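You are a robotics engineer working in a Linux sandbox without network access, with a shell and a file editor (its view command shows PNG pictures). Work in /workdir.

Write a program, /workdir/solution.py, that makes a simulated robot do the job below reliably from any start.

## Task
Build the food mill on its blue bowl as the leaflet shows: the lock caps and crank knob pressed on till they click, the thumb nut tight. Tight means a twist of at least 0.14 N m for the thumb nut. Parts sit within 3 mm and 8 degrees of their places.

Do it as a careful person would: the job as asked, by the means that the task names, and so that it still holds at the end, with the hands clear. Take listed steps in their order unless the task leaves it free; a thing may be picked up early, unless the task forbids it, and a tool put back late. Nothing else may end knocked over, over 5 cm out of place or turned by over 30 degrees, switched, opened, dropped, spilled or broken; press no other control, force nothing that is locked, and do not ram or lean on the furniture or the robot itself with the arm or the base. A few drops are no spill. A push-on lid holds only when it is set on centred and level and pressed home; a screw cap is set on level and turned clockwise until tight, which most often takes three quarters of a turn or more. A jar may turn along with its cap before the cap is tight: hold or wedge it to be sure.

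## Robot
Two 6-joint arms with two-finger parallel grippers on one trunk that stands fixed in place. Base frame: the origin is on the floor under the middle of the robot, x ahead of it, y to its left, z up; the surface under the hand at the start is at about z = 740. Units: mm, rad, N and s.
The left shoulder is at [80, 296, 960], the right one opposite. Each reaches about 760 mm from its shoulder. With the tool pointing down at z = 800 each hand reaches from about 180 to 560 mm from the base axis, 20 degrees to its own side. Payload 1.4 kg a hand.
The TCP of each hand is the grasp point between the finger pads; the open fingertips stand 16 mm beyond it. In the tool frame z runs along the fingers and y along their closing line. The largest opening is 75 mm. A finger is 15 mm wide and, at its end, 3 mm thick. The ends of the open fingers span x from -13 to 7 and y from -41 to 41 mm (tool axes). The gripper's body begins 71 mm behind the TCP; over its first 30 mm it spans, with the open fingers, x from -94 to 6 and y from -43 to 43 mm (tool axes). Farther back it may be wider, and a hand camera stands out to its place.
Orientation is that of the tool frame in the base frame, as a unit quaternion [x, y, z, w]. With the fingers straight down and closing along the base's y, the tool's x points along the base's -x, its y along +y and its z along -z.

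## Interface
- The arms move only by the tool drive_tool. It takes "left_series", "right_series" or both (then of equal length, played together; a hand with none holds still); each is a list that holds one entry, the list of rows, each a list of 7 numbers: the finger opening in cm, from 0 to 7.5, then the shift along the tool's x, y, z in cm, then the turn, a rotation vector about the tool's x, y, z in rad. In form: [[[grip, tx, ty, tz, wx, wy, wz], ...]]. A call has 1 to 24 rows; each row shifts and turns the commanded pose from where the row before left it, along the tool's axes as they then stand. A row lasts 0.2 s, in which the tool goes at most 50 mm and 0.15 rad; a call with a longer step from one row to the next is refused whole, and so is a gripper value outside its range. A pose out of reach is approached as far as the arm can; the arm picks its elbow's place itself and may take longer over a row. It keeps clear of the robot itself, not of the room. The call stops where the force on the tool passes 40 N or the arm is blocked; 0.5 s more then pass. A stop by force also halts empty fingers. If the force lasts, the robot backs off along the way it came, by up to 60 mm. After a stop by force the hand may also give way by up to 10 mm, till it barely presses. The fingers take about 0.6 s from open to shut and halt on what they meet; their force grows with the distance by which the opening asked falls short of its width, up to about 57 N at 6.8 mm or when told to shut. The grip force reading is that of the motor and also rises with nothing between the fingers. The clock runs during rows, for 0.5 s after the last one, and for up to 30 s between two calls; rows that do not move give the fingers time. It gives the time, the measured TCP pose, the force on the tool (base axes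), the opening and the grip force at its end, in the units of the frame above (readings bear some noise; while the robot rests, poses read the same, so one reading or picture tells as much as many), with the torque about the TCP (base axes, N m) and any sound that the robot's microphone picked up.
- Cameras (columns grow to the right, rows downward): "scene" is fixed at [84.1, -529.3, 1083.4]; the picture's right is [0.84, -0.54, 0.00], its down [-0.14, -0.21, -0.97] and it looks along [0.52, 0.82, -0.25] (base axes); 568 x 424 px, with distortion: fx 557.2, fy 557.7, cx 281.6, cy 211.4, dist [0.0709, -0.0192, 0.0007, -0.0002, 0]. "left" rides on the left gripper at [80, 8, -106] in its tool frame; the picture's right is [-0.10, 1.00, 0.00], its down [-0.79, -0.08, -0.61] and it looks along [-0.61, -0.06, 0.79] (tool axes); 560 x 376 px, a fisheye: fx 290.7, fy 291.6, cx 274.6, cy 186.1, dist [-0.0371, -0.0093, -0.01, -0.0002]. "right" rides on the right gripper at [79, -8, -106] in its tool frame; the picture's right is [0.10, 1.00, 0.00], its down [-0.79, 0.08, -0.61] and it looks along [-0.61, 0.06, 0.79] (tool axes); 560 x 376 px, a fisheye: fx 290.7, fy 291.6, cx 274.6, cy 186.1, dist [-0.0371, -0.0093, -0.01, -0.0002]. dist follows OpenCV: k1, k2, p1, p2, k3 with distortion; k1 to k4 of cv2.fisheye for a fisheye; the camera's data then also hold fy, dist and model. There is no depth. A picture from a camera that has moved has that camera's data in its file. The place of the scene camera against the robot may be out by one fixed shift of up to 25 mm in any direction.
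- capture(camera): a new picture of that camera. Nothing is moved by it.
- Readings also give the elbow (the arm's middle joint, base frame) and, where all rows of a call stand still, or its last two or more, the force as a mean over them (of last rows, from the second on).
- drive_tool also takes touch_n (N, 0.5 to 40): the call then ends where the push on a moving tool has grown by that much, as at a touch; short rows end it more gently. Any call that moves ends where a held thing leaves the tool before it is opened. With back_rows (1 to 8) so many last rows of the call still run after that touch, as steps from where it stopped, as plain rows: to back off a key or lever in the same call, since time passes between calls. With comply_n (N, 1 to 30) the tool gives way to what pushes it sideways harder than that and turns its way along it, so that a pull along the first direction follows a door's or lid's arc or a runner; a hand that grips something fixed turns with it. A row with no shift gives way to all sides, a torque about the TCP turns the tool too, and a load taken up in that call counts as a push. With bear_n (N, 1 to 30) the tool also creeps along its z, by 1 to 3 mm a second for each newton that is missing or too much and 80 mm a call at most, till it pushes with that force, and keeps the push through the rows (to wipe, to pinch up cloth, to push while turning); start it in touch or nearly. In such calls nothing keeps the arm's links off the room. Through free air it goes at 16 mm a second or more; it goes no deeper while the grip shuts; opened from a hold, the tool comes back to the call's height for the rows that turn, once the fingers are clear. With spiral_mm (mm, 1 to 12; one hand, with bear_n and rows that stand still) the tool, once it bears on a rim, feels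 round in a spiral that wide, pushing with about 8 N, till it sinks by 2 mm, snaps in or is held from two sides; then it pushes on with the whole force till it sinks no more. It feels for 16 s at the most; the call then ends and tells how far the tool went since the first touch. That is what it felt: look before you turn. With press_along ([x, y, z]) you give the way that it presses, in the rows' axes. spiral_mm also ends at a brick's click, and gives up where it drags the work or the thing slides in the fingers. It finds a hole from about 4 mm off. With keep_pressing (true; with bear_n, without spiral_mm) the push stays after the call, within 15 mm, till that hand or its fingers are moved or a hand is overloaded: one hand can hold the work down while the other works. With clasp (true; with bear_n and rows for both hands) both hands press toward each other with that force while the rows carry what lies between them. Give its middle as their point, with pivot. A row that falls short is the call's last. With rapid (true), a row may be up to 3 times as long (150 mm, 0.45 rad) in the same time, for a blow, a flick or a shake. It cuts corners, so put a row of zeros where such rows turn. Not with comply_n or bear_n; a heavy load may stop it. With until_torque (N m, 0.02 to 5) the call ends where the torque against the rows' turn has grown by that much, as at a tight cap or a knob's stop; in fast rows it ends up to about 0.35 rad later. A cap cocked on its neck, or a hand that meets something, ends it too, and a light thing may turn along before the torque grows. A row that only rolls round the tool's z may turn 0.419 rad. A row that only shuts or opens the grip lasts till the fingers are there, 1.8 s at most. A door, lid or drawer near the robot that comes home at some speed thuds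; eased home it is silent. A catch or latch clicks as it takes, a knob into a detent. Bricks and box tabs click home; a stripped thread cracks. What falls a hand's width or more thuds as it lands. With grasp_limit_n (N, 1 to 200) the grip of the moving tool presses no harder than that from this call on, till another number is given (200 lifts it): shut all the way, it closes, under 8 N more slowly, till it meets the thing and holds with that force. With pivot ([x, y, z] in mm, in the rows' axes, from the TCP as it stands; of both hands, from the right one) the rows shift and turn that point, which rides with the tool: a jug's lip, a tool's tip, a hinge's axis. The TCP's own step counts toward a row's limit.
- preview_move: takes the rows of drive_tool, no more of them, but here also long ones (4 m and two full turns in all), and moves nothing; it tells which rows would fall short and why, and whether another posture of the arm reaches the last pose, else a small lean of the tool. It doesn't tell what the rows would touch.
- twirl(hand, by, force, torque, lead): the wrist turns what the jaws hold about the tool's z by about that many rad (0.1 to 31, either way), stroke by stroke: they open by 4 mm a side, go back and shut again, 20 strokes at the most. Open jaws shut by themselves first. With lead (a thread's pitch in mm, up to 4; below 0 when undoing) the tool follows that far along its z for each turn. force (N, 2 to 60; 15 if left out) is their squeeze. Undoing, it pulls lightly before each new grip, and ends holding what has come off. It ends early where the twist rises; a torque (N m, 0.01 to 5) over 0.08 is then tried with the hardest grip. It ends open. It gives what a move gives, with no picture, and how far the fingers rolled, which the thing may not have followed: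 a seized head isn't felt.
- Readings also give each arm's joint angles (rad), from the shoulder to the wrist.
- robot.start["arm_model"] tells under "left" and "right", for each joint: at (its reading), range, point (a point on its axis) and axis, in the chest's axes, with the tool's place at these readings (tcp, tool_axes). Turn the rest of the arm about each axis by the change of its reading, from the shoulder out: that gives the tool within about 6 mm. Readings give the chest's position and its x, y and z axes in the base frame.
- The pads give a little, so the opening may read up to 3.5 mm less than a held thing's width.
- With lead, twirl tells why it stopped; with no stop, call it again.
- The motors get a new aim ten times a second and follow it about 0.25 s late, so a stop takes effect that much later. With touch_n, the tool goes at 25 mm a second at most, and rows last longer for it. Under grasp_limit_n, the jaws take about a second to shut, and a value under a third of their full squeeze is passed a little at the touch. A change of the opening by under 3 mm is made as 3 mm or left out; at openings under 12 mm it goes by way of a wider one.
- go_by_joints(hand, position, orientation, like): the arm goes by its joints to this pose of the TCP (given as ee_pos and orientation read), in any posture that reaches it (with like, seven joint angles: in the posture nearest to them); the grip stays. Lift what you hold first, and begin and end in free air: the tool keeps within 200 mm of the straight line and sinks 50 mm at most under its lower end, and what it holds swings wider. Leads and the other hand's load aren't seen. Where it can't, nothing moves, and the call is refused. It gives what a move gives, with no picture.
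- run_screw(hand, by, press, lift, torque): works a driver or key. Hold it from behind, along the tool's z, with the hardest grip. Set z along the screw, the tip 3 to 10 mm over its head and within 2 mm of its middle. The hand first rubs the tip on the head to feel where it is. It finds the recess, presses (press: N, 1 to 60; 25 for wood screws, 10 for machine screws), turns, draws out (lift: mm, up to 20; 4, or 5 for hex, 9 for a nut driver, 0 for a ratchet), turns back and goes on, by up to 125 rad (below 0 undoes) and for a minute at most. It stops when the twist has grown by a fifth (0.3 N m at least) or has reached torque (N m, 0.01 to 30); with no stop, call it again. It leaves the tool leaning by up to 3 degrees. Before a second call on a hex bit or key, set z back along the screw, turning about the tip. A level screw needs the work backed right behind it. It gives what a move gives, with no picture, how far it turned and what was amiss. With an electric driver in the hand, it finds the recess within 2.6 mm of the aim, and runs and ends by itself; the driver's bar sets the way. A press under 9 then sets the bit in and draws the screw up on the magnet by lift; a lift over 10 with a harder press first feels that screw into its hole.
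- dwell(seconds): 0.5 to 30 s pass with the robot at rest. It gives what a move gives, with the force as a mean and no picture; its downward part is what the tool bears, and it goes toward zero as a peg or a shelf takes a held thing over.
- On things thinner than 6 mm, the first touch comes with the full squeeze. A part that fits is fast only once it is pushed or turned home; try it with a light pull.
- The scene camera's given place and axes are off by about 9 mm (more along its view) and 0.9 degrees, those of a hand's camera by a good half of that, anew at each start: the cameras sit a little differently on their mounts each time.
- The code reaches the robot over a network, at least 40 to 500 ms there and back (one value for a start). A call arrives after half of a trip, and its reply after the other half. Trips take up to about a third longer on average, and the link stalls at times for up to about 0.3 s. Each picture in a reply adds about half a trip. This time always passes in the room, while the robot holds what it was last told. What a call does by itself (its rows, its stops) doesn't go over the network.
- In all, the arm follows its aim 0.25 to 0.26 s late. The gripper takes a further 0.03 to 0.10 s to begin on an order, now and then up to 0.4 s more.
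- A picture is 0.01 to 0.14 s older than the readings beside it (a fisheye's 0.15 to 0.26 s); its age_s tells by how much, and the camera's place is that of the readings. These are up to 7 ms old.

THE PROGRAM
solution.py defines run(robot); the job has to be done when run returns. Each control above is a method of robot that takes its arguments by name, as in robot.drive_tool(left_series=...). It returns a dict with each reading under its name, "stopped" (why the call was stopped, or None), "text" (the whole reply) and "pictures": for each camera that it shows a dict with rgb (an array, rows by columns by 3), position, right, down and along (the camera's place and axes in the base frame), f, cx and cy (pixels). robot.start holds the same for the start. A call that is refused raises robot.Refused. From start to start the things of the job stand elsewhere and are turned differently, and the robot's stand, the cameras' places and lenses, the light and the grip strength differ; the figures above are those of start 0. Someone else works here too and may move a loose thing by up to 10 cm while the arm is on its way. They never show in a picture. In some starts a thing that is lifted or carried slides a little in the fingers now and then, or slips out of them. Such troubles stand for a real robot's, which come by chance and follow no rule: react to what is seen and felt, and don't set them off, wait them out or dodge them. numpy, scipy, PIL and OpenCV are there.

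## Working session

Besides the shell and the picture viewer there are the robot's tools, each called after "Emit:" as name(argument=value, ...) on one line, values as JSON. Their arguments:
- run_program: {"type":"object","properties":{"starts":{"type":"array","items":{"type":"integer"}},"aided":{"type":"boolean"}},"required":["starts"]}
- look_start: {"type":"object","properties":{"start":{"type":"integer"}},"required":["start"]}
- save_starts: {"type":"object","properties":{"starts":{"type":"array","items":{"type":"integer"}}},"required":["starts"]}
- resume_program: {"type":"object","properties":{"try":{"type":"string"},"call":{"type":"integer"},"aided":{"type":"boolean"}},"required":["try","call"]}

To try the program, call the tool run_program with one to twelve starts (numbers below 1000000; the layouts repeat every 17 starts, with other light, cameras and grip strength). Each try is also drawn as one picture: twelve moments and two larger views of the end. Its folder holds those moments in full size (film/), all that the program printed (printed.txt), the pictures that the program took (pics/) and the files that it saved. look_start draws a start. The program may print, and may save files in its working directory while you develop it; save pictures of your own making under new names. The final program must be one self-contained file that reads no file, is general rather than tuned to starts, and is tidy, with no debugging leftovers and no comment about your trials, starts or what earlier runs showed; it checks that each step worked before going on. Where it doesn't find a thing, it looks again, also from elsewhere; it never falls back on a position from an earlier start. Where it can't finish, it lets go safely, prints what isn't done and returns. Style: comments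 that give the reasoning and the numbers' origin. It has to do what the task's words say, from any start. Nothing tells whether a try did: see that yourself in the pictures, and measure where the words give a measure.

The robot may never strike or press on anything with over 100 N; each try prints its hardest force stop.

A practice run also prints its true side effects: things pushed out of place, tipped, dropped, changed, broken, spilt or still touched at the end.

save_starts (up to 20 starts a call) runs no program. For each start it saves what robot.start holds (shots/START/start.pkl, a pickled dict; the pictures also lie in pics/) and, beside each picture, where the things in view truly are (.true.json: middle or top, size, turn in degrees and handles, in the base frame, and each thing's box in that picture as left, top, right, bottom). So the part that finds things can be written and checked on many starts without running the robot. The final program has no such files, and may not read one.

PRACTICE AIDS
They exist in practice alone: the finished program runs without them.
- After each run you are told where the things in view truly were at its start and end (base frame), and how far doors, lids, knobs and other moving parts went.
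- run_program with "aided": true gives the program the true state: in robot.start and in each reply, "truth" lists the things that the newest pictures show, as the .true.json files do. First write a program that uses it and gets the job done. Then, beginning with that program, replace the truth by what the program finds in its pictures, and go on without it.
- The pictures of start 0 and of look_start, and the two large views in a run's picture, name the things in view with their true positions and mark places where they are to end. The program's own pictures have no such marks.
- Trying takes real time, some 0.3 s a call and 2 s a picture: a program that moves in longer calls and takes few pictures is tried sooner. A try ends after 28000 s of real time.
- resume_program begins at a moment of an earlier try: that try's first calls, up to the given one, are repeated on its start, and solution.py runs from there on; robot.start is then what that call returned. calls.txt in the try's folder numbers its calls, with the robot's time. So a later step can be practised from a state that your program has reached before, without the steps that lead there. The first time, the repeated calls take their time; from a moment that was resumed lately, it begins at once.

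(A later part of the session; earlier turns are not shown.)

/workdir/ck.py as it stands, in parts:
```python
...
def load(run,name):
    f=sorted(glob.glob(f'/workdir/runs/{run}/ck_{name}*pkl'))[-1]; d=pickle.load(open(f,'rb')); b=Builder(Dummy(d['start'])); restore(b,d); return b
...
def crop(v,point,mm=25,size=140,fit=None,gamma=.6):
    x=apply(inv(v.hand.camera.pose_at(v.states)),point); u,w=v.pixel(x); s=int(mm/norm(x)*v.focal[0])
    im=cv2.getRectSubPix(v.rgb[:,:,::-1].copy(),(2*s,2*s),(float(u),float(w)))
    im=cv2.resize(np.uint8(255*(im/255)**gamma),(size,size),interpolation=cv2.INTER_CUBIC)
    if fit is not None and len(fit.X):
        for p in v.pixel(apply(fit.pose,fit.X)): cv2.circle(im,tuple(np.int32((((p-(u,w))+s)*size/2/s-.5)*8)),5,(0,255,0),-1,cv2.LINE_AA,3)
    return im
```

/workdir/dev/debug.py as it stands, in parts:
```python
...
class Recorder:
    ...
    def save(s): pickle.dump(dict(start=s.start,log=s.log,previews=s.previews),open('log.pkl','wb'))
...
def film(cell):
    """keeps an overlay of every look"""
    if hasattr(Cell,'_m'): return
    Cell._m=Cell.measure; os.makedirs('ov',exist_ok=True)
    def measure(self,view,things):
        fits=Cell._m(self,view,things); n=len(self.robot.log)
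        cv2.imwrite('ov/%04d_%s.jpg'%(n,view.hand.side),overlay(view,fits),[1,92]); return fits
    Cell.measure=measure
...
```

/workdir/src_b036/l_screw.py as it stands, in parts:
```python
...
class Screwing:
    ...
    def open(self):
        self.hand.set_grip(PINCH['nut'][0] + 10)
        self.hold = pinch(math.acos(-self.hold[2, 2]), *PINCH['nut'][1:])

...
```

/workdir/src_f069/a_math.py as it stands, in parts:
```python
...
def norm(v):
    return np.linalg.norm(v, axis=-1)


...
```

Emit:
run_program(starts=[230,232,233,234,235,236,237,238,239,240,241,242])

```text
start 230: the program ran to its end; ended at 1994 s after 1622 calls; force stops 0; side effects: none; picture: runs/069_start230/film.png
truly, at the start (base frame, mm): mill bowl middle [490.0, 76.0, 771.0], turned -91.0 degrees; mill hopper middle [518.0, 280.0, 786.0], turned -79.0 degrees; sieve disc middle [587.0, -210.0, 754.0], turned 17.0 degrees; mill rotor middle [350.0, -18.0, 790.0], turned 109.0 degrees; rotor spring middle [518.0, -112.0, 750.0], turned 147.0 degrees; spring collar middle [265.0, 171.0, 745.0], turned 112.0 degrees; mill bridge middle [334.0, -214.0, 745.0], turned 8.0 degrees; mill crank middle [355.0, 346.0, 753.0], turned -139.0 degrees; lock cap middle [338.0, 244.0, 748.0], turned 1.0 degrees; lock cap middle [394.0, -130.0, 748.0], turned -56.0 degrees; thumb nut middle [239.0, -22.0, 751.0], turned 36.0 degrees; crank knob middle [296.0, 93.0, 751.0], turned -89.0 degrees; annatto tin middle [373.0, -343.0, 764.0], turned -91.0 degrees; red tin lid middle [288.0, -341.0, 746.0], turned -91.0 degrees; thyme tin middle [372.0, -423.0, 764.0], turned -91.0 degrees; orange tin lid middle [287.0, -421.0, 746.0], turned -91.0 degrees
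truly, at the end (base frame, mm): mill bowl middle [489.0, 76.0, 771.0], turned -92.0 degrees; mill hopper middle [488.0, 76.0, 830.0], turned -44.0 degrees; sieve disc middle [488.0, 75.0, 801.0], turned 16.0 degrees; mill rotor middle [489.0, 75.0, 840.0], turned 96.0 degrees; rotor spring middle [489.0, 75.0, 834.0], turned 126.0 degrees; spring collar middle [489.0, 75.0, 849.0], turned 102.0 degrees; mill bridge middle [488.0, 75.0, 860.0], turned -44.0 degrees; mill crank middle [487.0, 99.0, 881.0], turned 93.0 degrees; lock cap middle [436.0, 127.0, 873.0], turned -11.0 degrees; lock cap middle [540.0, 25.0, 873.0], turned -38.0 degrees; thumb nut middle [489.0, 75.0, 890.0], turned 50.0 degrees; crank knob middle [486.0, 123.0, 890.0], turned -176.0 degrees; thyme tin middle [372.0, -423.0, 764.0], turned -91.0 degrees; orange tin lid middle [287.0, -421.0, 746.0], turned -91.0 degrees; annatto tin middle [373.0, -343.0, 764.0], turned -91.0 degrees; red tin lid middle [288.0, -341.0, 746.0], turned -91.0 degrees
The food mill is built.

start 232: the program ran to its end; ended at 2009 s after 1489 calls; force stops 0; side effects: none; picture: runs/069_start232/film.png
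truly, at the start (base frame, mm): mill bowl middle [538.0, 151.0, 771.0], turned -89.0 degrees; mill hopper middle [585.0, 353.0, 786.0], turned -72.0 degrees; sieve disc middle [640.0, -144.0, 754.0], turned -39.0 degrees; mill rotor middle [603.0, 1.0, 790.0], turned -54.0 degrees; rotor spring middle [452.0, 257.0, 750.0], turned -30.0 degrees; spring collar middle [327.0, 281.0, 745.0], turned -25.0 degrees; mill bridge middle [474.0, -70.0, 745.0], turned 26.0 degrees; mill crank middle [415.0, 304.0, 753.0], turned 59.0 degrees; lock cap middle [389.0, 241.0, 748.0], turned -160.0 degrees; lock cap middle [322.0, 121.0, 748.0], turned -25.0 degrees; thumb nut middle [397.0, 115.0, 751.0], turned 94.0 degrees; crank knob middle [337.0, 66.0, 751.0], turned -65.0 degrees; red tin lid middle [359.0, -271.0, 746.0], turned -91.0 degrees; annatto tin middle [444.0, -272.0, 764.0], turned -91.0 degrees; orange tin lid middle [358.0, -351.0, 746.0], turned -91.0 degrees; thyme tin middle [443.0, -352.0, 764.0], turned -91.0 degrees
truly, at the end (base frame, mm): mill bowl middle [537.0, 150.0, 771.0], turned -91.0 degrees; mill hopper middle [538.0, 150.0, 830.0], turned -34.0 degrees; sieve disc middle [539.0, 150.0, 801.0], turned -5.0 degrees; mill rotor middle [539.0, 150.0, 840.0], turned -141.0 degrees; mill bridge middle [539.0, 150.0, 860.0], turned -34.0 degrees; mill crank middle [521.0, 134.0, 881.0], turned -140.0 degrees; lock cap middle [598.0, 109.0, 873.0], turned -177.0 degrees; lock cap middle [477.0, 190.0, 873.0], turned -15.0 degrees; thumb nut middle [539.0, 150.0, 890.0], turned 38.0 degrees; crank knob middle [502.0, 118.0, 890.0], turned 168.0 degrees; green tin lid middle [356.0, -431.0, 746.0], turned -91.0 degrees; orange tin lid middle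 [358.0, -351.0, 746.0], turned -91.0 degrees; chili tin middle [441.0, -432.0, 764.0], turned -91.0 degrees; thyme tin middle [443.0, -352.0, 764.0], turned -91.0 degrees; red tin lid middle [359.0, -271.0, 746.0], turned -91.0 degrees; annatto tin middle [444.0, -272.0, 764.0], turned -91.0 degrees
The food mill is built.

start 233: the program ran to its end; ended at 1825 s after 1586 calls; force stops 0; side effects: none; picture: runs/069_start233/film.png
truly, at the start (base frame, mm): mill bowl middle [560.0, 146.0, 771.0], turned -91.0 degrees; mill hopper middle [549.0, 383.0, 786.0], turned -131.0 degrees; sieve disc middle [657.0, -167.0, 754.0], turned -37.0 degrees; mill rotor middle [376.0, 51.0, 790.0], turned 71.0 degrees; rotor spring middle [465.0, 242.0, 750.0], turned 162.0 degrees; spring collar middle [435.0, 287.0, 745.0], turned -84.0 degrees; mill bridge middle [513.0, -104.0, 745.0], turned -141.0 degrees; mill crank middle [346.0, 402.0, 753.0], turned -108.0 degrees; lock cap middle [412.0, 214.0, 748.0], turned -113.0 degrees; lock cap middle [588.0, 1.0, 748.0], turned -108.0 degrees; thumb nut middle [522.0, 18.0, 751.0], turned 35.0 degrees; crank knob middle [346.0, 324.0, 751.0], turned -122.0 degrees; red tin lid middle [359.0, -271.0, 746.0], turned -91.0 degrees; annatto tin middle [444.0, -272.0, 764.0], turned -91.0 degrees; orange tin lid middle [358.0, -351.0, 746.0], turned -91.0 degrees; thyme tin middle [443.0, -352.0, 764.0], turned -91.0 degrees
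truly, at the end (base frame, mm): mill bowl middle [562.0, 146.0, 771.0], turned -92.0 degrees; mill hopper middle [561.0, 146.0, 830.0], turned 178.0 degrees; sieve disc middle [560.0, 146.0, 801.0], turned 13.0 degrees; mill rotor middle [561.0, 146.0, 840.0], turned 44.0 degrees; rotor spring middle [561.0, 146.0, 834.0], turned 87.0 degrees; spring collar middle [561.0, 146.0, 849.0], turned -141.0 degrees; mill bridge middle [561.0, 147.0, 860.0], turned -2.0 degrees; mill crank middle [553.0, 169.0, 881.0], turned 107.0 degrees; lock cap middle [634.0, 143.0, 873.0], turned -114.0 degrees; lock cap middle [488.0, 149.0, 873.0], turned -94.0 degrees; thumb nut middle [561.0, 146.0, 890.0], turned 15.0 degrees; crank knob middle [546.0, 192.0, 890.0], turned -177.0 degrees; green tin lid middle [356.0, -431.0, 746.0], turned -91.0 degrees; orange tin lid middle [358.0, -351.0, 746.0], turned -91.0 degrees; chili tin middle [441.0, -432.0, 764.0], turned -91.0 degrees; thyme tin middle [443.0, -352.0, 764.0], turned -91.0 degrees
Setback: the rotor can't be made out in the fingers.
The food mill is built.

start 234: the program ran to its end; ended at 1838 s after 1460 calls; force stops 0; side effects: none; picture: runs/069_start234/film.png
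truly, at the start (base frame, mm): mill bowl middle [552.0, 141.0, 771.0], turned -104.0 degrees; mill hopper middle [590.0, 355.0, 786.0], turned -76.0 degrees; sieve disc middle [639.0, -139.0, 754.0], turned 37.0 degrees; mill rotor middle [593.0, -14.0, 790.0], turned -54.0 degrees; rotor spring middle [351.0, -168.0, 750.0], turned 94.0 degrees; spring collar middle [332.0, 415.0, 745.0], turned 42.0 degrees; mill bridge middle [478.0, -90.0, 745.0], turned -169.0 degrees; mill crank middle [403.0, 421.0, 753.0], turned 160.0 degrees; lock cap middle [366.0, 293.0, 748.0], turned 57.0 degrees; lock cap middle [386.0, 73.0, 748.0], turned 105.0 degrees; thumb nut middle [404.0, 211.0, 751.0], turned 48.0 degrees; crank knob middle [349.0, 107.0, 751.0], turned 68.0 degrees; red tin lid middle [359.0, -271.0, 746.0], turned -91.0 degrees; annatto tin middle [444.0, -272.0, 764.0], turned -91.0 degrees; orange tin lid middle [358.0, -351.0, 746.0], turned -91.0 degrees; thyme tin middle [443.0, -352.0, 764.0], turned -91.0 degrees
truly, at the end (base frame, mm): mill bowl middle [554.0, 140.0, 771.0], turned -105.0 degrees; mill hopper middle [554.0, 141.0, 830.0], turned -33.0 degrees; sieve disc middle [555.0, 141.0, 801.0], turned 67.0 degrees; mill rotor middle [555.0, 141.0, 840.0], turned 43.0 degrees; mill bridge middle [554.0, 141.0, 860.0], turned 147.0 degrees; mill crank middle [538.0, 125.0, 881.0], turned -138.0 degrees; lock cap middle [615.0, 102.0, 873.0], turned 38.0 degrees; lock cap middle [492.0, 181.0, 873.0], turned 133.0 degrees; thumb nut middle [555.0, 141.0, 890.0], turned 141.0 degrees; crank knob middle [520.0, 108.0, 890.0], turned 161.0 degrees; green tin lid middle [356.0, -431.0, 746.0], turned -91.0 degrees; orange tin lid middle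 [358.0, -351.0, 746.0], turned -91.0 degrees; chili tin middle [441.0, -432.0, 764.0], turned -91.0 degrees; thyme tin middle [443.0, -352.0, 764.0], turned -91.0 degrees; red tin lid middle [359.0, -271.0, 746.0], turned -91.0 degrees; annatto tin middle [444.0, -272.0, 764.0], turned -91.0 degrees
The food mill is built.

start 235: the program ran to its end; ended at 1978 s after 1610 calls; force stops 0; side effects: none; picture: runs/069_start235/film.png
truly, at the start (base frame, mm): mill bowl middle [514.0, 123.0, 771.0], turned -111.0 degrees; mill hopper middle [554.0, 319.0, 786.0], turned -75.0 degrees; sieve disc middle [642.0, -178.0, 754.0], turned 57.0 degrees; mill rotor middle [539.0, -51.0, 790.0], turned -51.0 degrees; rotor spring middle [385.0, 60.0, 750.0], turned -27.0 degrees; spring collar middle [295.0, 62.0, 745.0], turned -55.0 degrees; mill bridge middle [415.0, -156.0, 745.0], turned 93.0 degrees; mill crank middle [350.0, 153.0, 753.0], turned -4.0 degrees; lock cap middle [433.0, -44.0, 748.0], turned 73.0 degrees; lock cap middle [463.0, -251.0, 748.0], turned -43.0 degrees; thumb nut middle [440.0, 237.0, 751.0], turned -65.0 degrees; crank knob middle [299.0, 276.0, 751.0], turned 119.0 degrees; red tin lid middle [324.0, -306.0, 746.0], turned -91.0 degrees; annatto tin middle [409.0, -307.0, 764.0], turned -91.0 degrees; orange tin lid middle [322.0, -386.0, 746.0], turned -91.0 degrees; thyme tin middle [407.0, -387.0, 764.0], turned -91.0 degrees
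truly, at the end (base frame, mm): mill bowl middle [514.0, 120.0, 771.0], turned -108.0 degrees; mill hopper middle [514.0, 120.0, 830.0], turned -37.0 degrees; sieve disc middle [515.0, 121.0, 801.0], turned 95.0 degrees; mill rotor middle [515.0, 120.0, 840.0], turned -154.0 degrees; rotor spring middle [515.0, 120.0, 834.0], turned -135.0 degrees; spring collar middle [515.0, 121.0, 849.0], turned -153.0 degrees; mill bridge middle [515.0, 120.0, 860.0], turned 143.0 degrees; mill crank middle [494.0, 109.0, 881.0], turned -152.0 degrees; lock cap middle [573.0, 77.0, 873.0], turned 94.0 degrees; lock cap middle [455.0, 164.0, 873.0], turned 52.0 degrees; thumb nut middle [515.0, 120.0, 890.0], turned 151.0 degrees; crank knob middle [473.0, 97.0, 890.0], turned 147.0 degrees; orange tin lid middle [322.0, -386.0, 746.0], turned -91.0 degrees; green tin lid middle [321.0, -466.0, 746.0], turned -91.0 degrees; thyme tin middle [407.0, -387.0, 764.0], turned -91.0 degrees; chili tin middle [406.0, -467.0, 764.0], turned -91.0 degrees
Setback: the left arm was stopped: stopped in row 4 (left hand): the held thing left the tool; the commanded pose is now the measured one.
The food mill is built.

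start 236: the program ran to its end; ended at 1518 s after 1539 calls; force stops 0; side effects: none; picture: runs/069_start236/film.png
truly, at the start (base frame, mm): mill bowl middle [481.0, 92.0, 771.0], turned -96.0 degrees; mill hopper middle [573.0, 342.0, 786.0], turned 44.0 degrees; sieve disc middle [317.0, -215.0, 754.0], turned 116.0 degrees; mill rotor middle [550.0, -85.0, 790.0], turned -43.0 degrees; rotor spring middle [387.0, -29.0, 750.0], turned 116.0 degrees; spring collar middle [296.0, 334.0, 745.0], turned -30.0 degrees; mill bridge middle [485.0, -134.0, 745.0], turned -35.0 degrees; mill crank middle [399.0, 300.0, 753.0], turned 122.0 degrees; lock cap middle [290.0, 17.0, 748.0], turned 168.0 degrees; lock cap middle [283.0, 124.0, 748.0], turned 7.0 degrees; thumb nut middle [244.0, -102.0, 751.0], turned 38.0 degrees; crank knob middle [331.0, -71.0, 751.0], turned -13.0 degrees; annatto tin middle [373.0, -343.0, 764.0], turned -91.0 degrees; red tin lid middle [288.0, -341.0, 746.0], turned -91.0 degrees; thyme tin middle [372.0, -423.0, 764.0], turned -91.0 degrees; orange tin lid middle [287.0, -421.0, 746.0], turned -91.0 degrees
truly, at the end (base frame, mm): mill bowl middle [481.0, 92.0, 771.0], turned -98.0 degrees; mill hopper middle [482.0, 92.0, 830.0], turned -13.0 degrees; sieve disc middle [483.0, 91.0, 801.0], turned 135.0 degrees; mill rotor middle [482.0, 91.0, 840.0], turned 30.0 degrees; rotor spring middle [482.0, 91.0, 834.0], turned -153.0 degrees; spring collar middle [482.0, 91.0, 849.0], turned -45.0 degrees; mill bridge middle [482.0, 91.0, 860.0], turned -13.0 degrees; mill crank middle [462.0, 79.0, 881.0], turned -151.0 degrees; lock cap middle [410.0, 108.0, 873.0], turned -161.0 degrees; lock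 cap middle [553.0, 75.0, 873.0], turned 28.0 degrees; thumb nut middle [482.0, 91.0, 890.0], turned 165.0 degrees; crank knob middle [440.0, 67.0, 890.0], turned 168.0 degrees; thyme tin middle [372.0, -423.0, 764.0], turned -91.0 degrees; orange tin lid middle [287.0, -421.0, 746.0], turned -91.0 degrees; annatto tin middle [373.0, -343.0, 764.0], turned -91.0 degrees; red tin lid middle [288.0, -341.0, 746.0], turned -91.0 degrees
The food mill is built.

start 237: the program ran to its end; ended at 1515 s after 1431 calls; force stops 0; side effects: none; picture: runs/069_start237/film.png
truly, at the start (base frame, mm): mill bowl middle [515.0, 191.0, 771.0], turned -112.0 degrees; mill hopper middle [461.0, 423.0, 786.0], turned -58.0 degrees; sieve disc middle [449.0, -2.0, 754.0], turned 161.0 degrees; mill rotor middle [584.0, 15.0, 790.0], turned -47.0 degrees; rotor spring middle [340.0, 28.0, 750.0], turned -4.0 degrees; spring collar middle [348.0, 214.0, 745.0], turned -105.0 degrees; mill bridge middle [329.0, -112.0, 745.0], turned -147.0 degrees; mill crank middle [371.0, 128.0, 753.0], turned 162.0 degrees; lock cap middle [360.0, 64.0, 748.0], turned -82.0 degrees; lock cap middle [311.0, -3.0, 748.0], turned -27.0 degrees; thumb nut middle [561.0, -130.0, 751.0], turned 154.0 degrees; crank knob middle [325.0, 279.0, 751.0], turned 156.0 degrees; red tin lid middle [324.0, -235.0, 746.0], turned -91.0 degrees; annatto tin middle [409.0, -237.0, 764.0], turned -91.0 degrees; orange tin lid middle [322.0, -315.0, 746.0], turned -91.0 degrees; thyme tin middle [407.0, -317.0, 764.0], turned -91.0 degrees
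truly, at the end (base frame, mm): mill bowl middle [514.0, 191.0, 771.0], turned -112.0 degrees; mill hopper middle [515.0, 192.0, 830.0], turned -31.0 degrees; sieve disc middle [516.0, 192.0, 801.0], turned 179.0 degrees; mill rotor middle [516.0, 192.0, 840.0], turned -91.0 degrees; mill bridge middle [515.0, 192.0, 860.0], turned -31.0 degrees; mill crank middle [496.0, 205.0, 881.0], turned 147.0 degrees; lock cap middle [452.0, 229.0, 873.0], turned -65.0 degrees; lock cap middle [578.0, 154.0, 873.0], turned 15.0 degrees; thumb nut middle [516.0, 192.0, 890.0], turned 130.0 degrees; crank knob middle [475.0, 218.0, 890.0], turned 165.0 degrees; green tin lid middle [321.0, -395.0, 746.0], turned -91.0 degrees; chili tin middle [406.0, -397.0, 764.0], turned -91.0 degrees; orange tin lid middle [322.0, -315.0, 746.0], turned -91.0 degrees; thyme tin middle [407.0, -317.0, 764.0], turned -91.0 degrees; red tin lid middle [324.0, -235.0, 746.0], turned -91.0 degrees; annatto tin middle [409.0, -237.0, 764.0], turned -91.0 degrees
The food mill is built.

start 238: the program ran to its end; ended at 1491 s after 1379 calls; force stops 0; side effects: none; picture: runs/069_start238/film.png
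truly, at the start (base frame, mm): mill bowl middle [525.0, 252.0, 771.0], turned -91.0 degrees; mill hopper middle [553.0, 457.0, 786.0], turned -79.0 degrees; sieve disc middle [614.0, -77.0, 754.0], turned -123.0 degrees; mill rotor middle [570.0, 109.0, 790.0], turned -51.0 degrees; rotor spring middle [348.0, 419.0, 750.0], turned 7.0 degrees; spring collar middle [342.0, 238.0, 745.0], turned -31.0 degrees; mill bridge middle [449.0, -15.0, 745.0], turned 49.0 degrees; mill crank middle [382.0, 536.0, 753.0], turned 162.0 degrees; lock cap middle [413.0, 94.0, 748.0], turned 126.0 degrees; lock cap middle [384.0, 294.0, 748.0], turned 119.0 degrees; thumb nut middle [409.0, 190.0, 751.0], turned 179.0 degrees; crank knob middle [300.0, 105.0, 751.0], turned -149.0 degrees; red tin lid middle [324.0, -165.0, 746.0], turned -91.0 degrees; annatto tin middle [409.0, -166.0, 764.0], turned -91.0 degrees; orange tin lid middle [322.0, -245.0, 746.0], turned -91.0 degrees; thyme tin middle [407.0, -246.0, 764.0], turned -91.0 degrees
truly, at the end (base frame, mm): mill bowl middle [525.0, 254.0, 771.0], turned -94.0 degrees; mill hopper middle [526.0, 254.0, 830.0], turned -162.0 degrees; sieve disc middle [527.0, 255.0, 801.0], turned -66.0 degrees; mill rotor middle [527.0, 255.0, 840.0], turned -74.0 degrees; rotor spring middle [527.0, 255.0, 834.0], turned -67.0 degrees; spring collar middle [527.0, 255.0, 849.0], turned -61.0 degrees; mill bridge middle [526.0, 255.0, 860.0], turned 18.0 degrees; mill crank middle [504.0, 262.0, 881.0], turned 163.0 degrees; lock cap middle [456.0, 232.0, 873.0], turned 145.0 degrees; lock cap middle [596.0, 276.0, 873.0], turned 124.0 degrees; thumb nut middle [527.0, 255.0, 890.0], turned 145.0 degrees; crank knob middle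 [481.0, 269.0, 890.0], turned 162.0 degrees; green tin lid middle [321.0, -324.0, 746.0], turned -91.0 degrees; chili tin middle [406.0, -326.0, 764.0], turned -91.0 degrees; spacer tube middle [318.0, -544.0, 765.0], turned -91.0 degrees; basil tin middle [403.0, -546.0, 766.0], turned -91.0 degrees
The food mill is built.

start 239: the program ran to its end; ended at 1723 s after 1482 calls; force stops 0; side effects: none; picture: runs/069_start239/film.png
truly, at the start (base frame, mm): mill bowl middle [517.0, 151.0, 771.0], turned -95.0 degrees; mill hopper middle [565.0, 402.0, 786.0], turned 151.0 degrees; sieve disc middle [661.0, -114.0, 754.0], turned 120.0 degrees; mill rotor middle [565.0, -28.0, 790.0], turned -34.0 degrees; rotor spring middle [371.0, 309.0, 750.0], turned 60.0 degrees; spring collar middle [420.0, 287.0, 745.0], turned -24.0 degrees; mill bridge middle [427.0, -142.0, 745.0], turned 49.0 degrees; mill crank middle [360.0, 448.0, 753.0], turned -118.0 degrees; lock cap middle [476.0, 21.0, 748.0], turned 60.0 degrees; lock cap middle [336.0, 255.0, 748.0], turned 20.0 degrees; thumb nut middle [386.0, -106.0, 751.0], turned -135.0 degrees; crank knob middle [358.0, 53.0, 751.0], turned 75.0 degrees; green tin lid middle [356.0, -431.0, 746.0], turned -91.0 degrees; orange tin lid middle [358.0, -351.0, 746.0], turned -91.0 degrees; chili tin middle [441.0, -432.0, 764.0], turned -91.0 degrees; thyme tin middle [443.0, -352.0, 764.0], turned -91.0 degrees
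truly, at the end (base frame, mm): mill bowl middle [518.0, 150.0, 771.0], turned -96.0 degrees; mill hopper middle [518.0, 149.0, 830.0], turned 133.0 degrees; sieve disc middle [519.0, 148.0, 801.0], turned -180.0 degrees; mill rotor middle [519.0, 148.0, 840.0], turned -46.0 degrees; rotor spring middle [520.0, 148.0, 834.0], turned 16.0 degrees; spring collar middle [520.0, 148.0, 849.0], turned -69.0 degrees; mill bridge middle [519.0, 149.0, 860.0], turned -47.0 degrees; mill crank middle [503.0, 165.0, 881.0], turned 133.0 degrees; lock cap middle [569.0, 96.0, 873.0], turned 57.0 degrees; lock cap middle [468.0, 202.0, 873.0], turned 16.0 degrees; thumb nut middle [519.0, 148.0, 890.0], turned -113.0 degrees; crank knob middle [486.0, 183.0, 890.0], turned 168.0 degrees; green tin lid middle [356.0, -431.0, 746.0], turned -91.0 degrees; orange tin lid middle [358.0, -351.0, 746.0], turned -91.0 degrees; chili tin middle [441.0, -432.0, 764.0], turned -91.0 degrees; thyme tin middle [443.0, -352.0, 764.0], turned -91.0 degrees
The food mill is built.

start 240: the program ran to its end; ended at 2064 s after 1486 calls; force stops 0; side effects: none; picture: runs/069_start240/film.png
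truly, at the start (base frame, mm): mill bowl middle [560.0, 146.0, 771.0], turned -91.0 degrees; mill hopper middle [589.0, 351.0, 786.0], turned -79.0 degrees; sieve disc middle [653.0, -117.0, 754.0], turned -83.0 degrees; mill rotor middle [598.0, 11.0, 790.0], turned -51.0 degrees; rotor spring middle [368.0, 372.0, 750.0], turned -2.0 degrees; spring collar middle [459.0, 418.0, 745.0], turned -98.0 degrees; mill bridge middle [492.0, -75.0, 745.0], turned -120.0 degrees; mill crank middle [473.0, 244.0, 753.0], turned 38.0 degrees; lock cap middle [326.0, -90.0, 748.0], turned -162.0 degrees; lock cap middle [584.0, -71.0, 748.0], turned -166.0 degrees; thumb nut middle [526.0, -172.0, 751.0], turned -27.0 degrees; crank knob middle [404.0, 297.0, 751.0], turned 10.0 degrees; red tin lid middle [359.0, -271.0, 746.0], turned -91.0 degrees; annatto tin middle [444.0, -272.0, 764.0], turned -91.0 degrees; orange tin lid middle [358.0, -351.0, 746.0], turned -91.0 degrees; thyme tin middle [443.0, -352.0, 764.0], turned -91.0 degrees
truly, at the end (base frame, mm): mill bowl middle [565.0, 146.0, 771.0], turned -93.0 degrees; mill hopper middle [565.0, 146.0, 830.0], turned -179.0 degrees; sieve disc middle [566.0, 146.0, 801.0], turned -29.0 degrees; mill rotor middle [566.0, 145.0, 840.0], turned -140.0 degrees; rotor spring middle [566.0, 145.0, 834.0], turned -128.0 degrees; spring collar middle [567.0, 145.0, 849.0], turned 136.0 degrees; mill bridge middle [565.0, 146.0, 860.0], turned -179.0 degrees; mill crank middle [549.0, 129.0, 881.0], turned -139.0 degrees; lock cap middle [638.0, 147.0, 873.0], turned -114.0 degrees; lock cap middle [493.0, 144.0, 873.0], turned -148.0 degrees; thumb nut middle [566.0, 145.0, 890.0], turned -89.0 degrees; crank knob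 middle [530.0, 113.0, 890.0], turned 171.0 degrees; green tin lid middle [356.0, -431.0, 746.0], turned -91.0 degrees; orange tin lid middle [358.0, -351.0, 746.0], turned -91.0 degrees; chili tin middle [441.0, -432.0, 764.0], turned -91.0 degrees; thyme tin middle [443.0, -352.0, 764.0], turned -91.0 degrees
The food mill is built.

start 241: the program ran to its end; ended at 2324 s after 1674 calls; force stops 0; side effects: none; picture: runs/069_start241/film.png
truly, at the start (base frame, mm): mill bowl middle [527.0, 228.0, 771.0], turned 48.0 degrees; mill hopper middle [628.0, 386.0, 786.0], turned -13.0 degrees; sieve disc middle [715.0, -166.0, 754.0], turned -44.0 degrees; mill rotor middle [639.0, -33.0, 790.0], turned -86.0 degrees; rotor spring middle [440.0, 148.0, 750.0], turned 22.0 degrees; spring collar middle [395.0, 298.0, 745.0], turned -112.0 degrees; mill bridge middle [444.0, -101.0, 745.0], turned 52.0 degrees; mill crank middle [435.0, 378.0, 753.0], turned 120.0 degrees; lock cap middle [442.0, -175.0, 748.0], turned -172.0 degrees; lock cap middle [425.0, 200.0, 748.0], turned -131.0 degrees; thumb nut middle [456.0, 59.0, 751.0], turned -114.0 degrees; crank knob middle [536.0, -6.0, 751.0], turned -46.0 degrees; green tin lid middle [427.0, -431.0, 746.0], turned -91.0 degrees; orange tin lid middle [428.0, -351.0, 746.0], turned -91.0 degrees; red tin lid middle [430.0, -271.0, 746.0], turned -91.0 degrees; chili tin middle [512.0, -432.0, 764.0], turned -91.0 degrees
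truly, at the end (base frame, mm): mill bowl middle [528.0, 227.0, 771.0], turned 47.0 degrees; mill hopper middle [527.0, 226.0, 830.0], turned -28.0 degrees; sieve disc middle [528.0, 226.0, 801.0], turned -17.0 degrees; mill rotor middle [529.0, 225.0, 840.0], turned -115.0 degrees; rotor spring middle [528.0, 225.0, 834.0], turned 11.0 degrees; mill bridge middle [528.0, 226.0, 860.0], turned 152.0 degrees; mill crank middle [514.0, 243.0, 881.0], turned 128.0 degrees; lock cap middle [592.0, 191.0, 873.0], turned -127.0 degrees; lock cap middle [463.0, 260.0, 873.0], turned -129.0 degrees; thumb nut middle [529.0, 225.0, 890.0], turned -124.0 degrees; crank knob middle [498.0, 263.0, 890.0], turned 179.0 degrees; green tin lid middle [427.0, -431.0, 746.0], turned -91.0 degrees; orange tin lid middle [428.0, -351.0, 746.0], turned -91.0 degrees; red tin lid middle [430.0, -271.0, 746.0], turned -91.0 degrees; chili tin middle [512.0, -432.0, 764.0], turned -91.0 degrees; thyme tin middle [513.0, -352.0, 764.0], turned -91.0 degrees
Setback: the left arm was stopped: stopped in row 4 (left hand): the held thing left the tool; the commanded pose is now the measured one.
Setback: the left arm was stopped: stopped in row 4 (left hand): the held thing left the tool; the commanded pose is now the measured one.
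Setback: the left arm was stopped: stopped in row 8 (left hand): the held thing left the tool; the commanded pose is now the measured one.
The food mill is built.

start 242: the program ran to its end; ended at 1648 s after 1636 calls; force stops 1, the hardest at 40 N; side effects: none; picture: runs/069_start242/film.png
truly, at the start (base frame, mm): mill bowl middle [561.0, 208.0, 771.0], turned -68.0 degrees; mill hopper middle [624.0, 386.0, 786.0], turned -79.0 degrees; sieve disc middle [636.0, -104.0, 754.0], turned 42.0 degrees; mill rotor middle [495.0, -54.0, 790.0], turned -135.0 degrees; rotor spring middle [502.0, 317.0, 750.0], turned 2.0 degrees; spring collar middle [494.0, 79.0, 745.0], turned -9.0 degrees; mill bridge middle [404.0, -101.0, 745.0], turned 137.0 degrees; mill crank middle [410.0, 323.0, 753.0], turned -44.0 degrees; lock cap middle [415.0, 51.0, 748.0], turned -160.0 degrees; lock cap middle [558.0, -2.0, 748.0], turned -54.0 degrees; thumb nut middle [465.0, 137.0, 751.0], turned -6.0 degrees; crank knob middle [512.0, 28.0, 751.0], turned 144.0 degrees; red tin lid middle [394.0, -235.0, 746.0], turned -91.0 degrees; annatto tin middle [479.0, -237.0, 764.0], turned -91.0 degrees; orange tin lid middle [393.0, -315.0, 746.0], turned -91.0 degrees; thyme tin middle [478.0, -317.0, 764.0], turned -91.0 degrees
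truly, at the end (base frame, mm): mill bowl middle [565.0, 208.0, 771.0], turned -69.0 degrees; mill hopper middle [565.0, 209.0, 830.0], turned -28.0 degrees; sieve disc middle [566.0, 209.0, 801.0], turned 11.0 degrees; mill rotor middle [566.0, 209.0, 840.0], turned 35.0 degrees; mill bridge middle [566.0, 209.0, 860.0], turned 152.0 degrees; mill crank middle [565.0, 233.0, 881.0], turned 91.0 degrees; lock cap middle [501.0, 243.0, 873.0], turned -141.0 degrees; lock cap middle [630.0, 174.0, 873.0], turned -38.0 degrees; thumb nut middle [566.0, 210.0, 890.0], turned 169.0 degrees; crank knob middle [565.0, 258.0, 890.0], turned 147.0 degrees; green tin lid middle [392.0, -395.0, 746.0], turned -91.0 degrees; orange tin lid middle [393.0, -315.0, 746.0], turned -91.0 degrees; chili tin middle [477.0, -397.0, 764.0], turned -91.0 degrees; thyme tin middle [478.0, -317.0, 764.0], turned -91.0 degrees; red tin lid middle [394.0, -235.0, 746.0], turned -91.0 degrees; spacer tube middle [388.0, -615.0, 765.0], turned -91.0 degrees
Setback: turning the nut was stopped: stopped in row 5 (left hand): the force on the tool passed its limit at 40 N (the readings are from after the stop); the commanded pose is now the measured one.
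The food mill is built.
```

```bash
cd /workdir; cmp solution.py final_069.py && cmp solution.py runs/069_start242/solution.py && echo same; grep -n -i -E "start [0-9]|trial|earlier run|debug|TODO" solution.py | head; python3 - <<'E'
import glob,re
from PIL import Image
ims=[]
for s in (232,234,237,241,242,235):
    im=Image.open(f'runs/069_start{s}/film.png').convert('RGB').crop((50,600,590,1000)); ims.append(im)
o=Image.new('RGB',(1620,800))
for i,im in enumerate(ims): o.paste(im,(540*(i%3),400*(i//3)))
o.save('v/b.png')
E
```

```text
same
```

View /workdir/v/b.png

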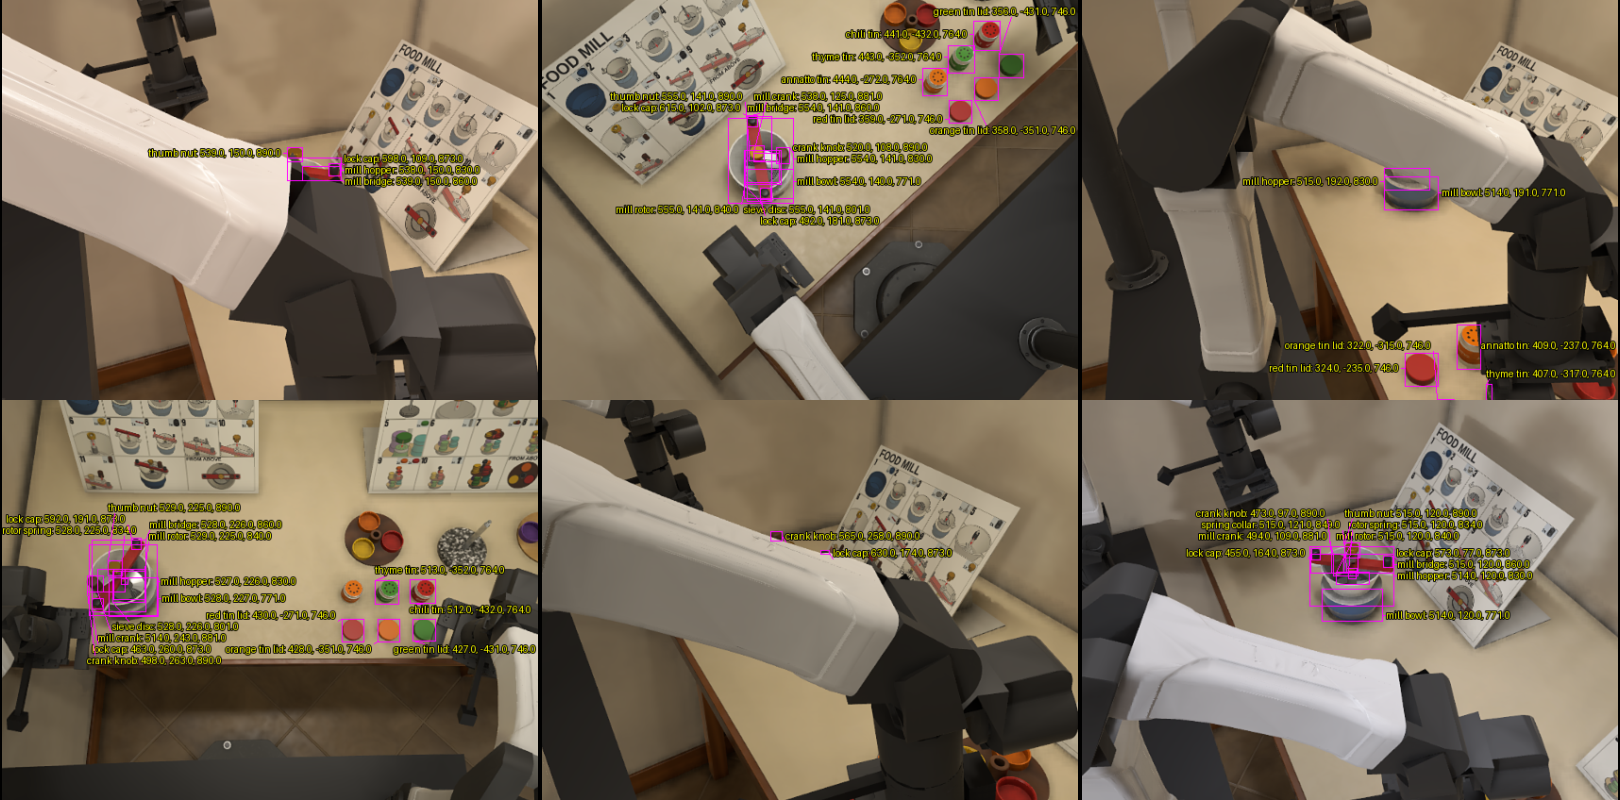

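```bash
cd /workdir; python3 - <<'E'
import glob,re,json,numpy as np
from PIL import Image
o=Image.new('RGB',(1800,720))
for i,(s,p) in enumerate(((232,(539,150)),(234,(555,141)),(237,(516,192)),(241,(529,225)),(242,(566,209)))):
    for row,side in enumerate(('right','left')):
        best=None
        fs=sorted(glob.glob(f'runs/069_start{s}/pics/*_{side}.json'),key=lambda f:int(re.findall(r'(\d+)_'+side,f)[0]))
        for f in fs[-14:]:
            j=json.load(open(f)); d=np.array([*p,845])-j['position']
            x=np.array([d@j['right'],d@j['down'],d@j['along']]); th=np.arctan2(np.hypot(*x[:2]),x[2])
            u=j['cx']+j['f']*th*x[0]/np.hypot(*x[:2]); v=j['cy']+j['f']*th*x[1]/np.hypot(*x[:2])
            el=np.arcsin(-d[2]/np.linalg.norm(d))
            if 20<v<200 and th<0.9 and (best is None or abs(el-0.6)<best[0]): best=(abs(el-0.6),f,u,v)
        if best: 
            _,f,u,v=best; o.paste(Image.open(f[:-4]+'png').convert('RGB').crop((int(u-55),int(v-55),int(u+55),int(v+55))).resize((360,360),Image.LANCZOS),(360*i,360*row))
o.save('v/b.png')
E
```

```text
(no output)
```

View /workdir/v/b.png

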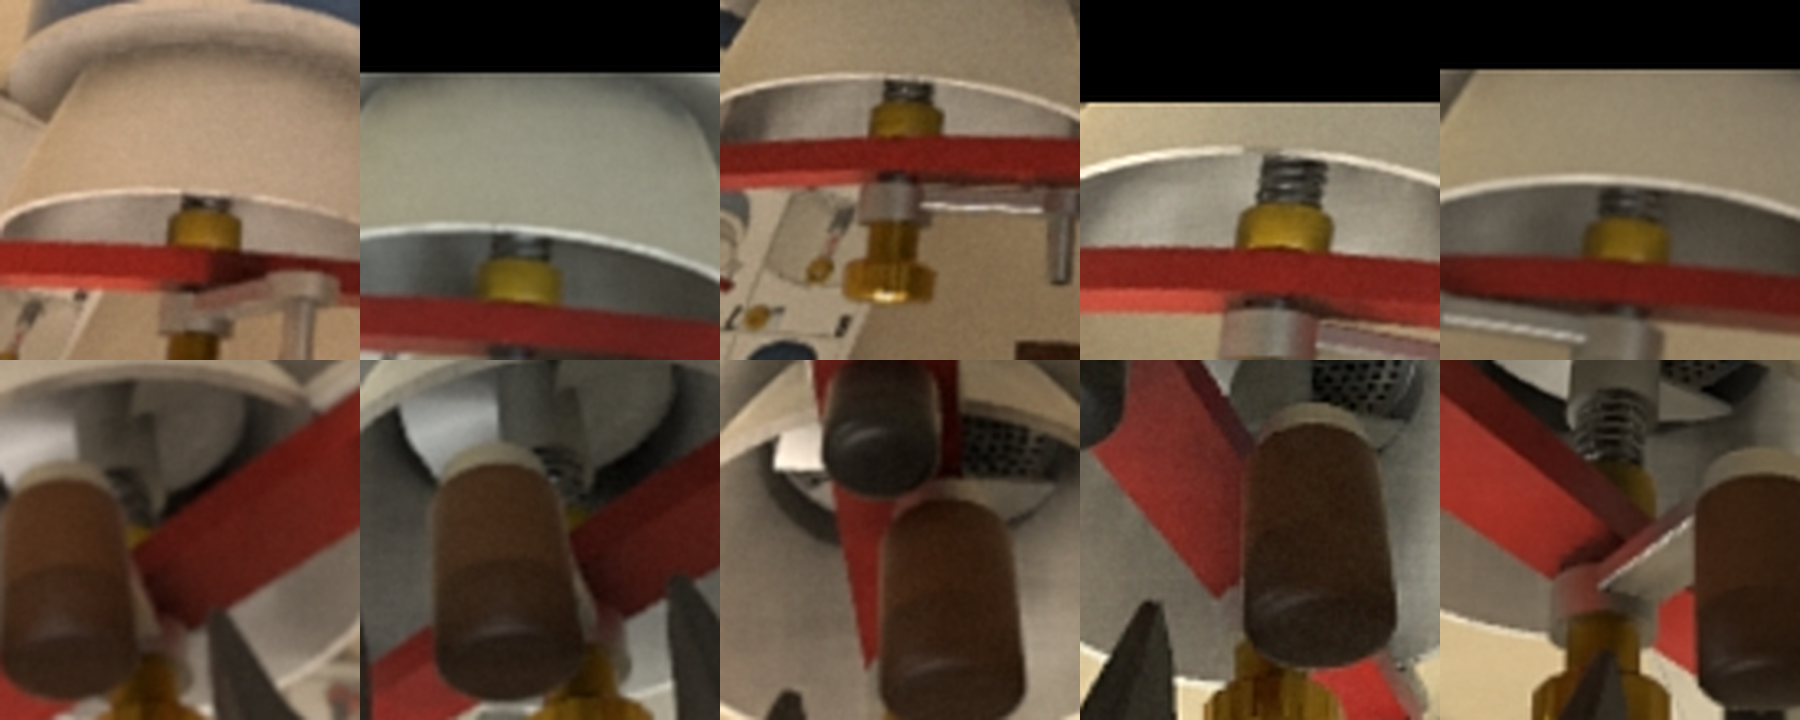

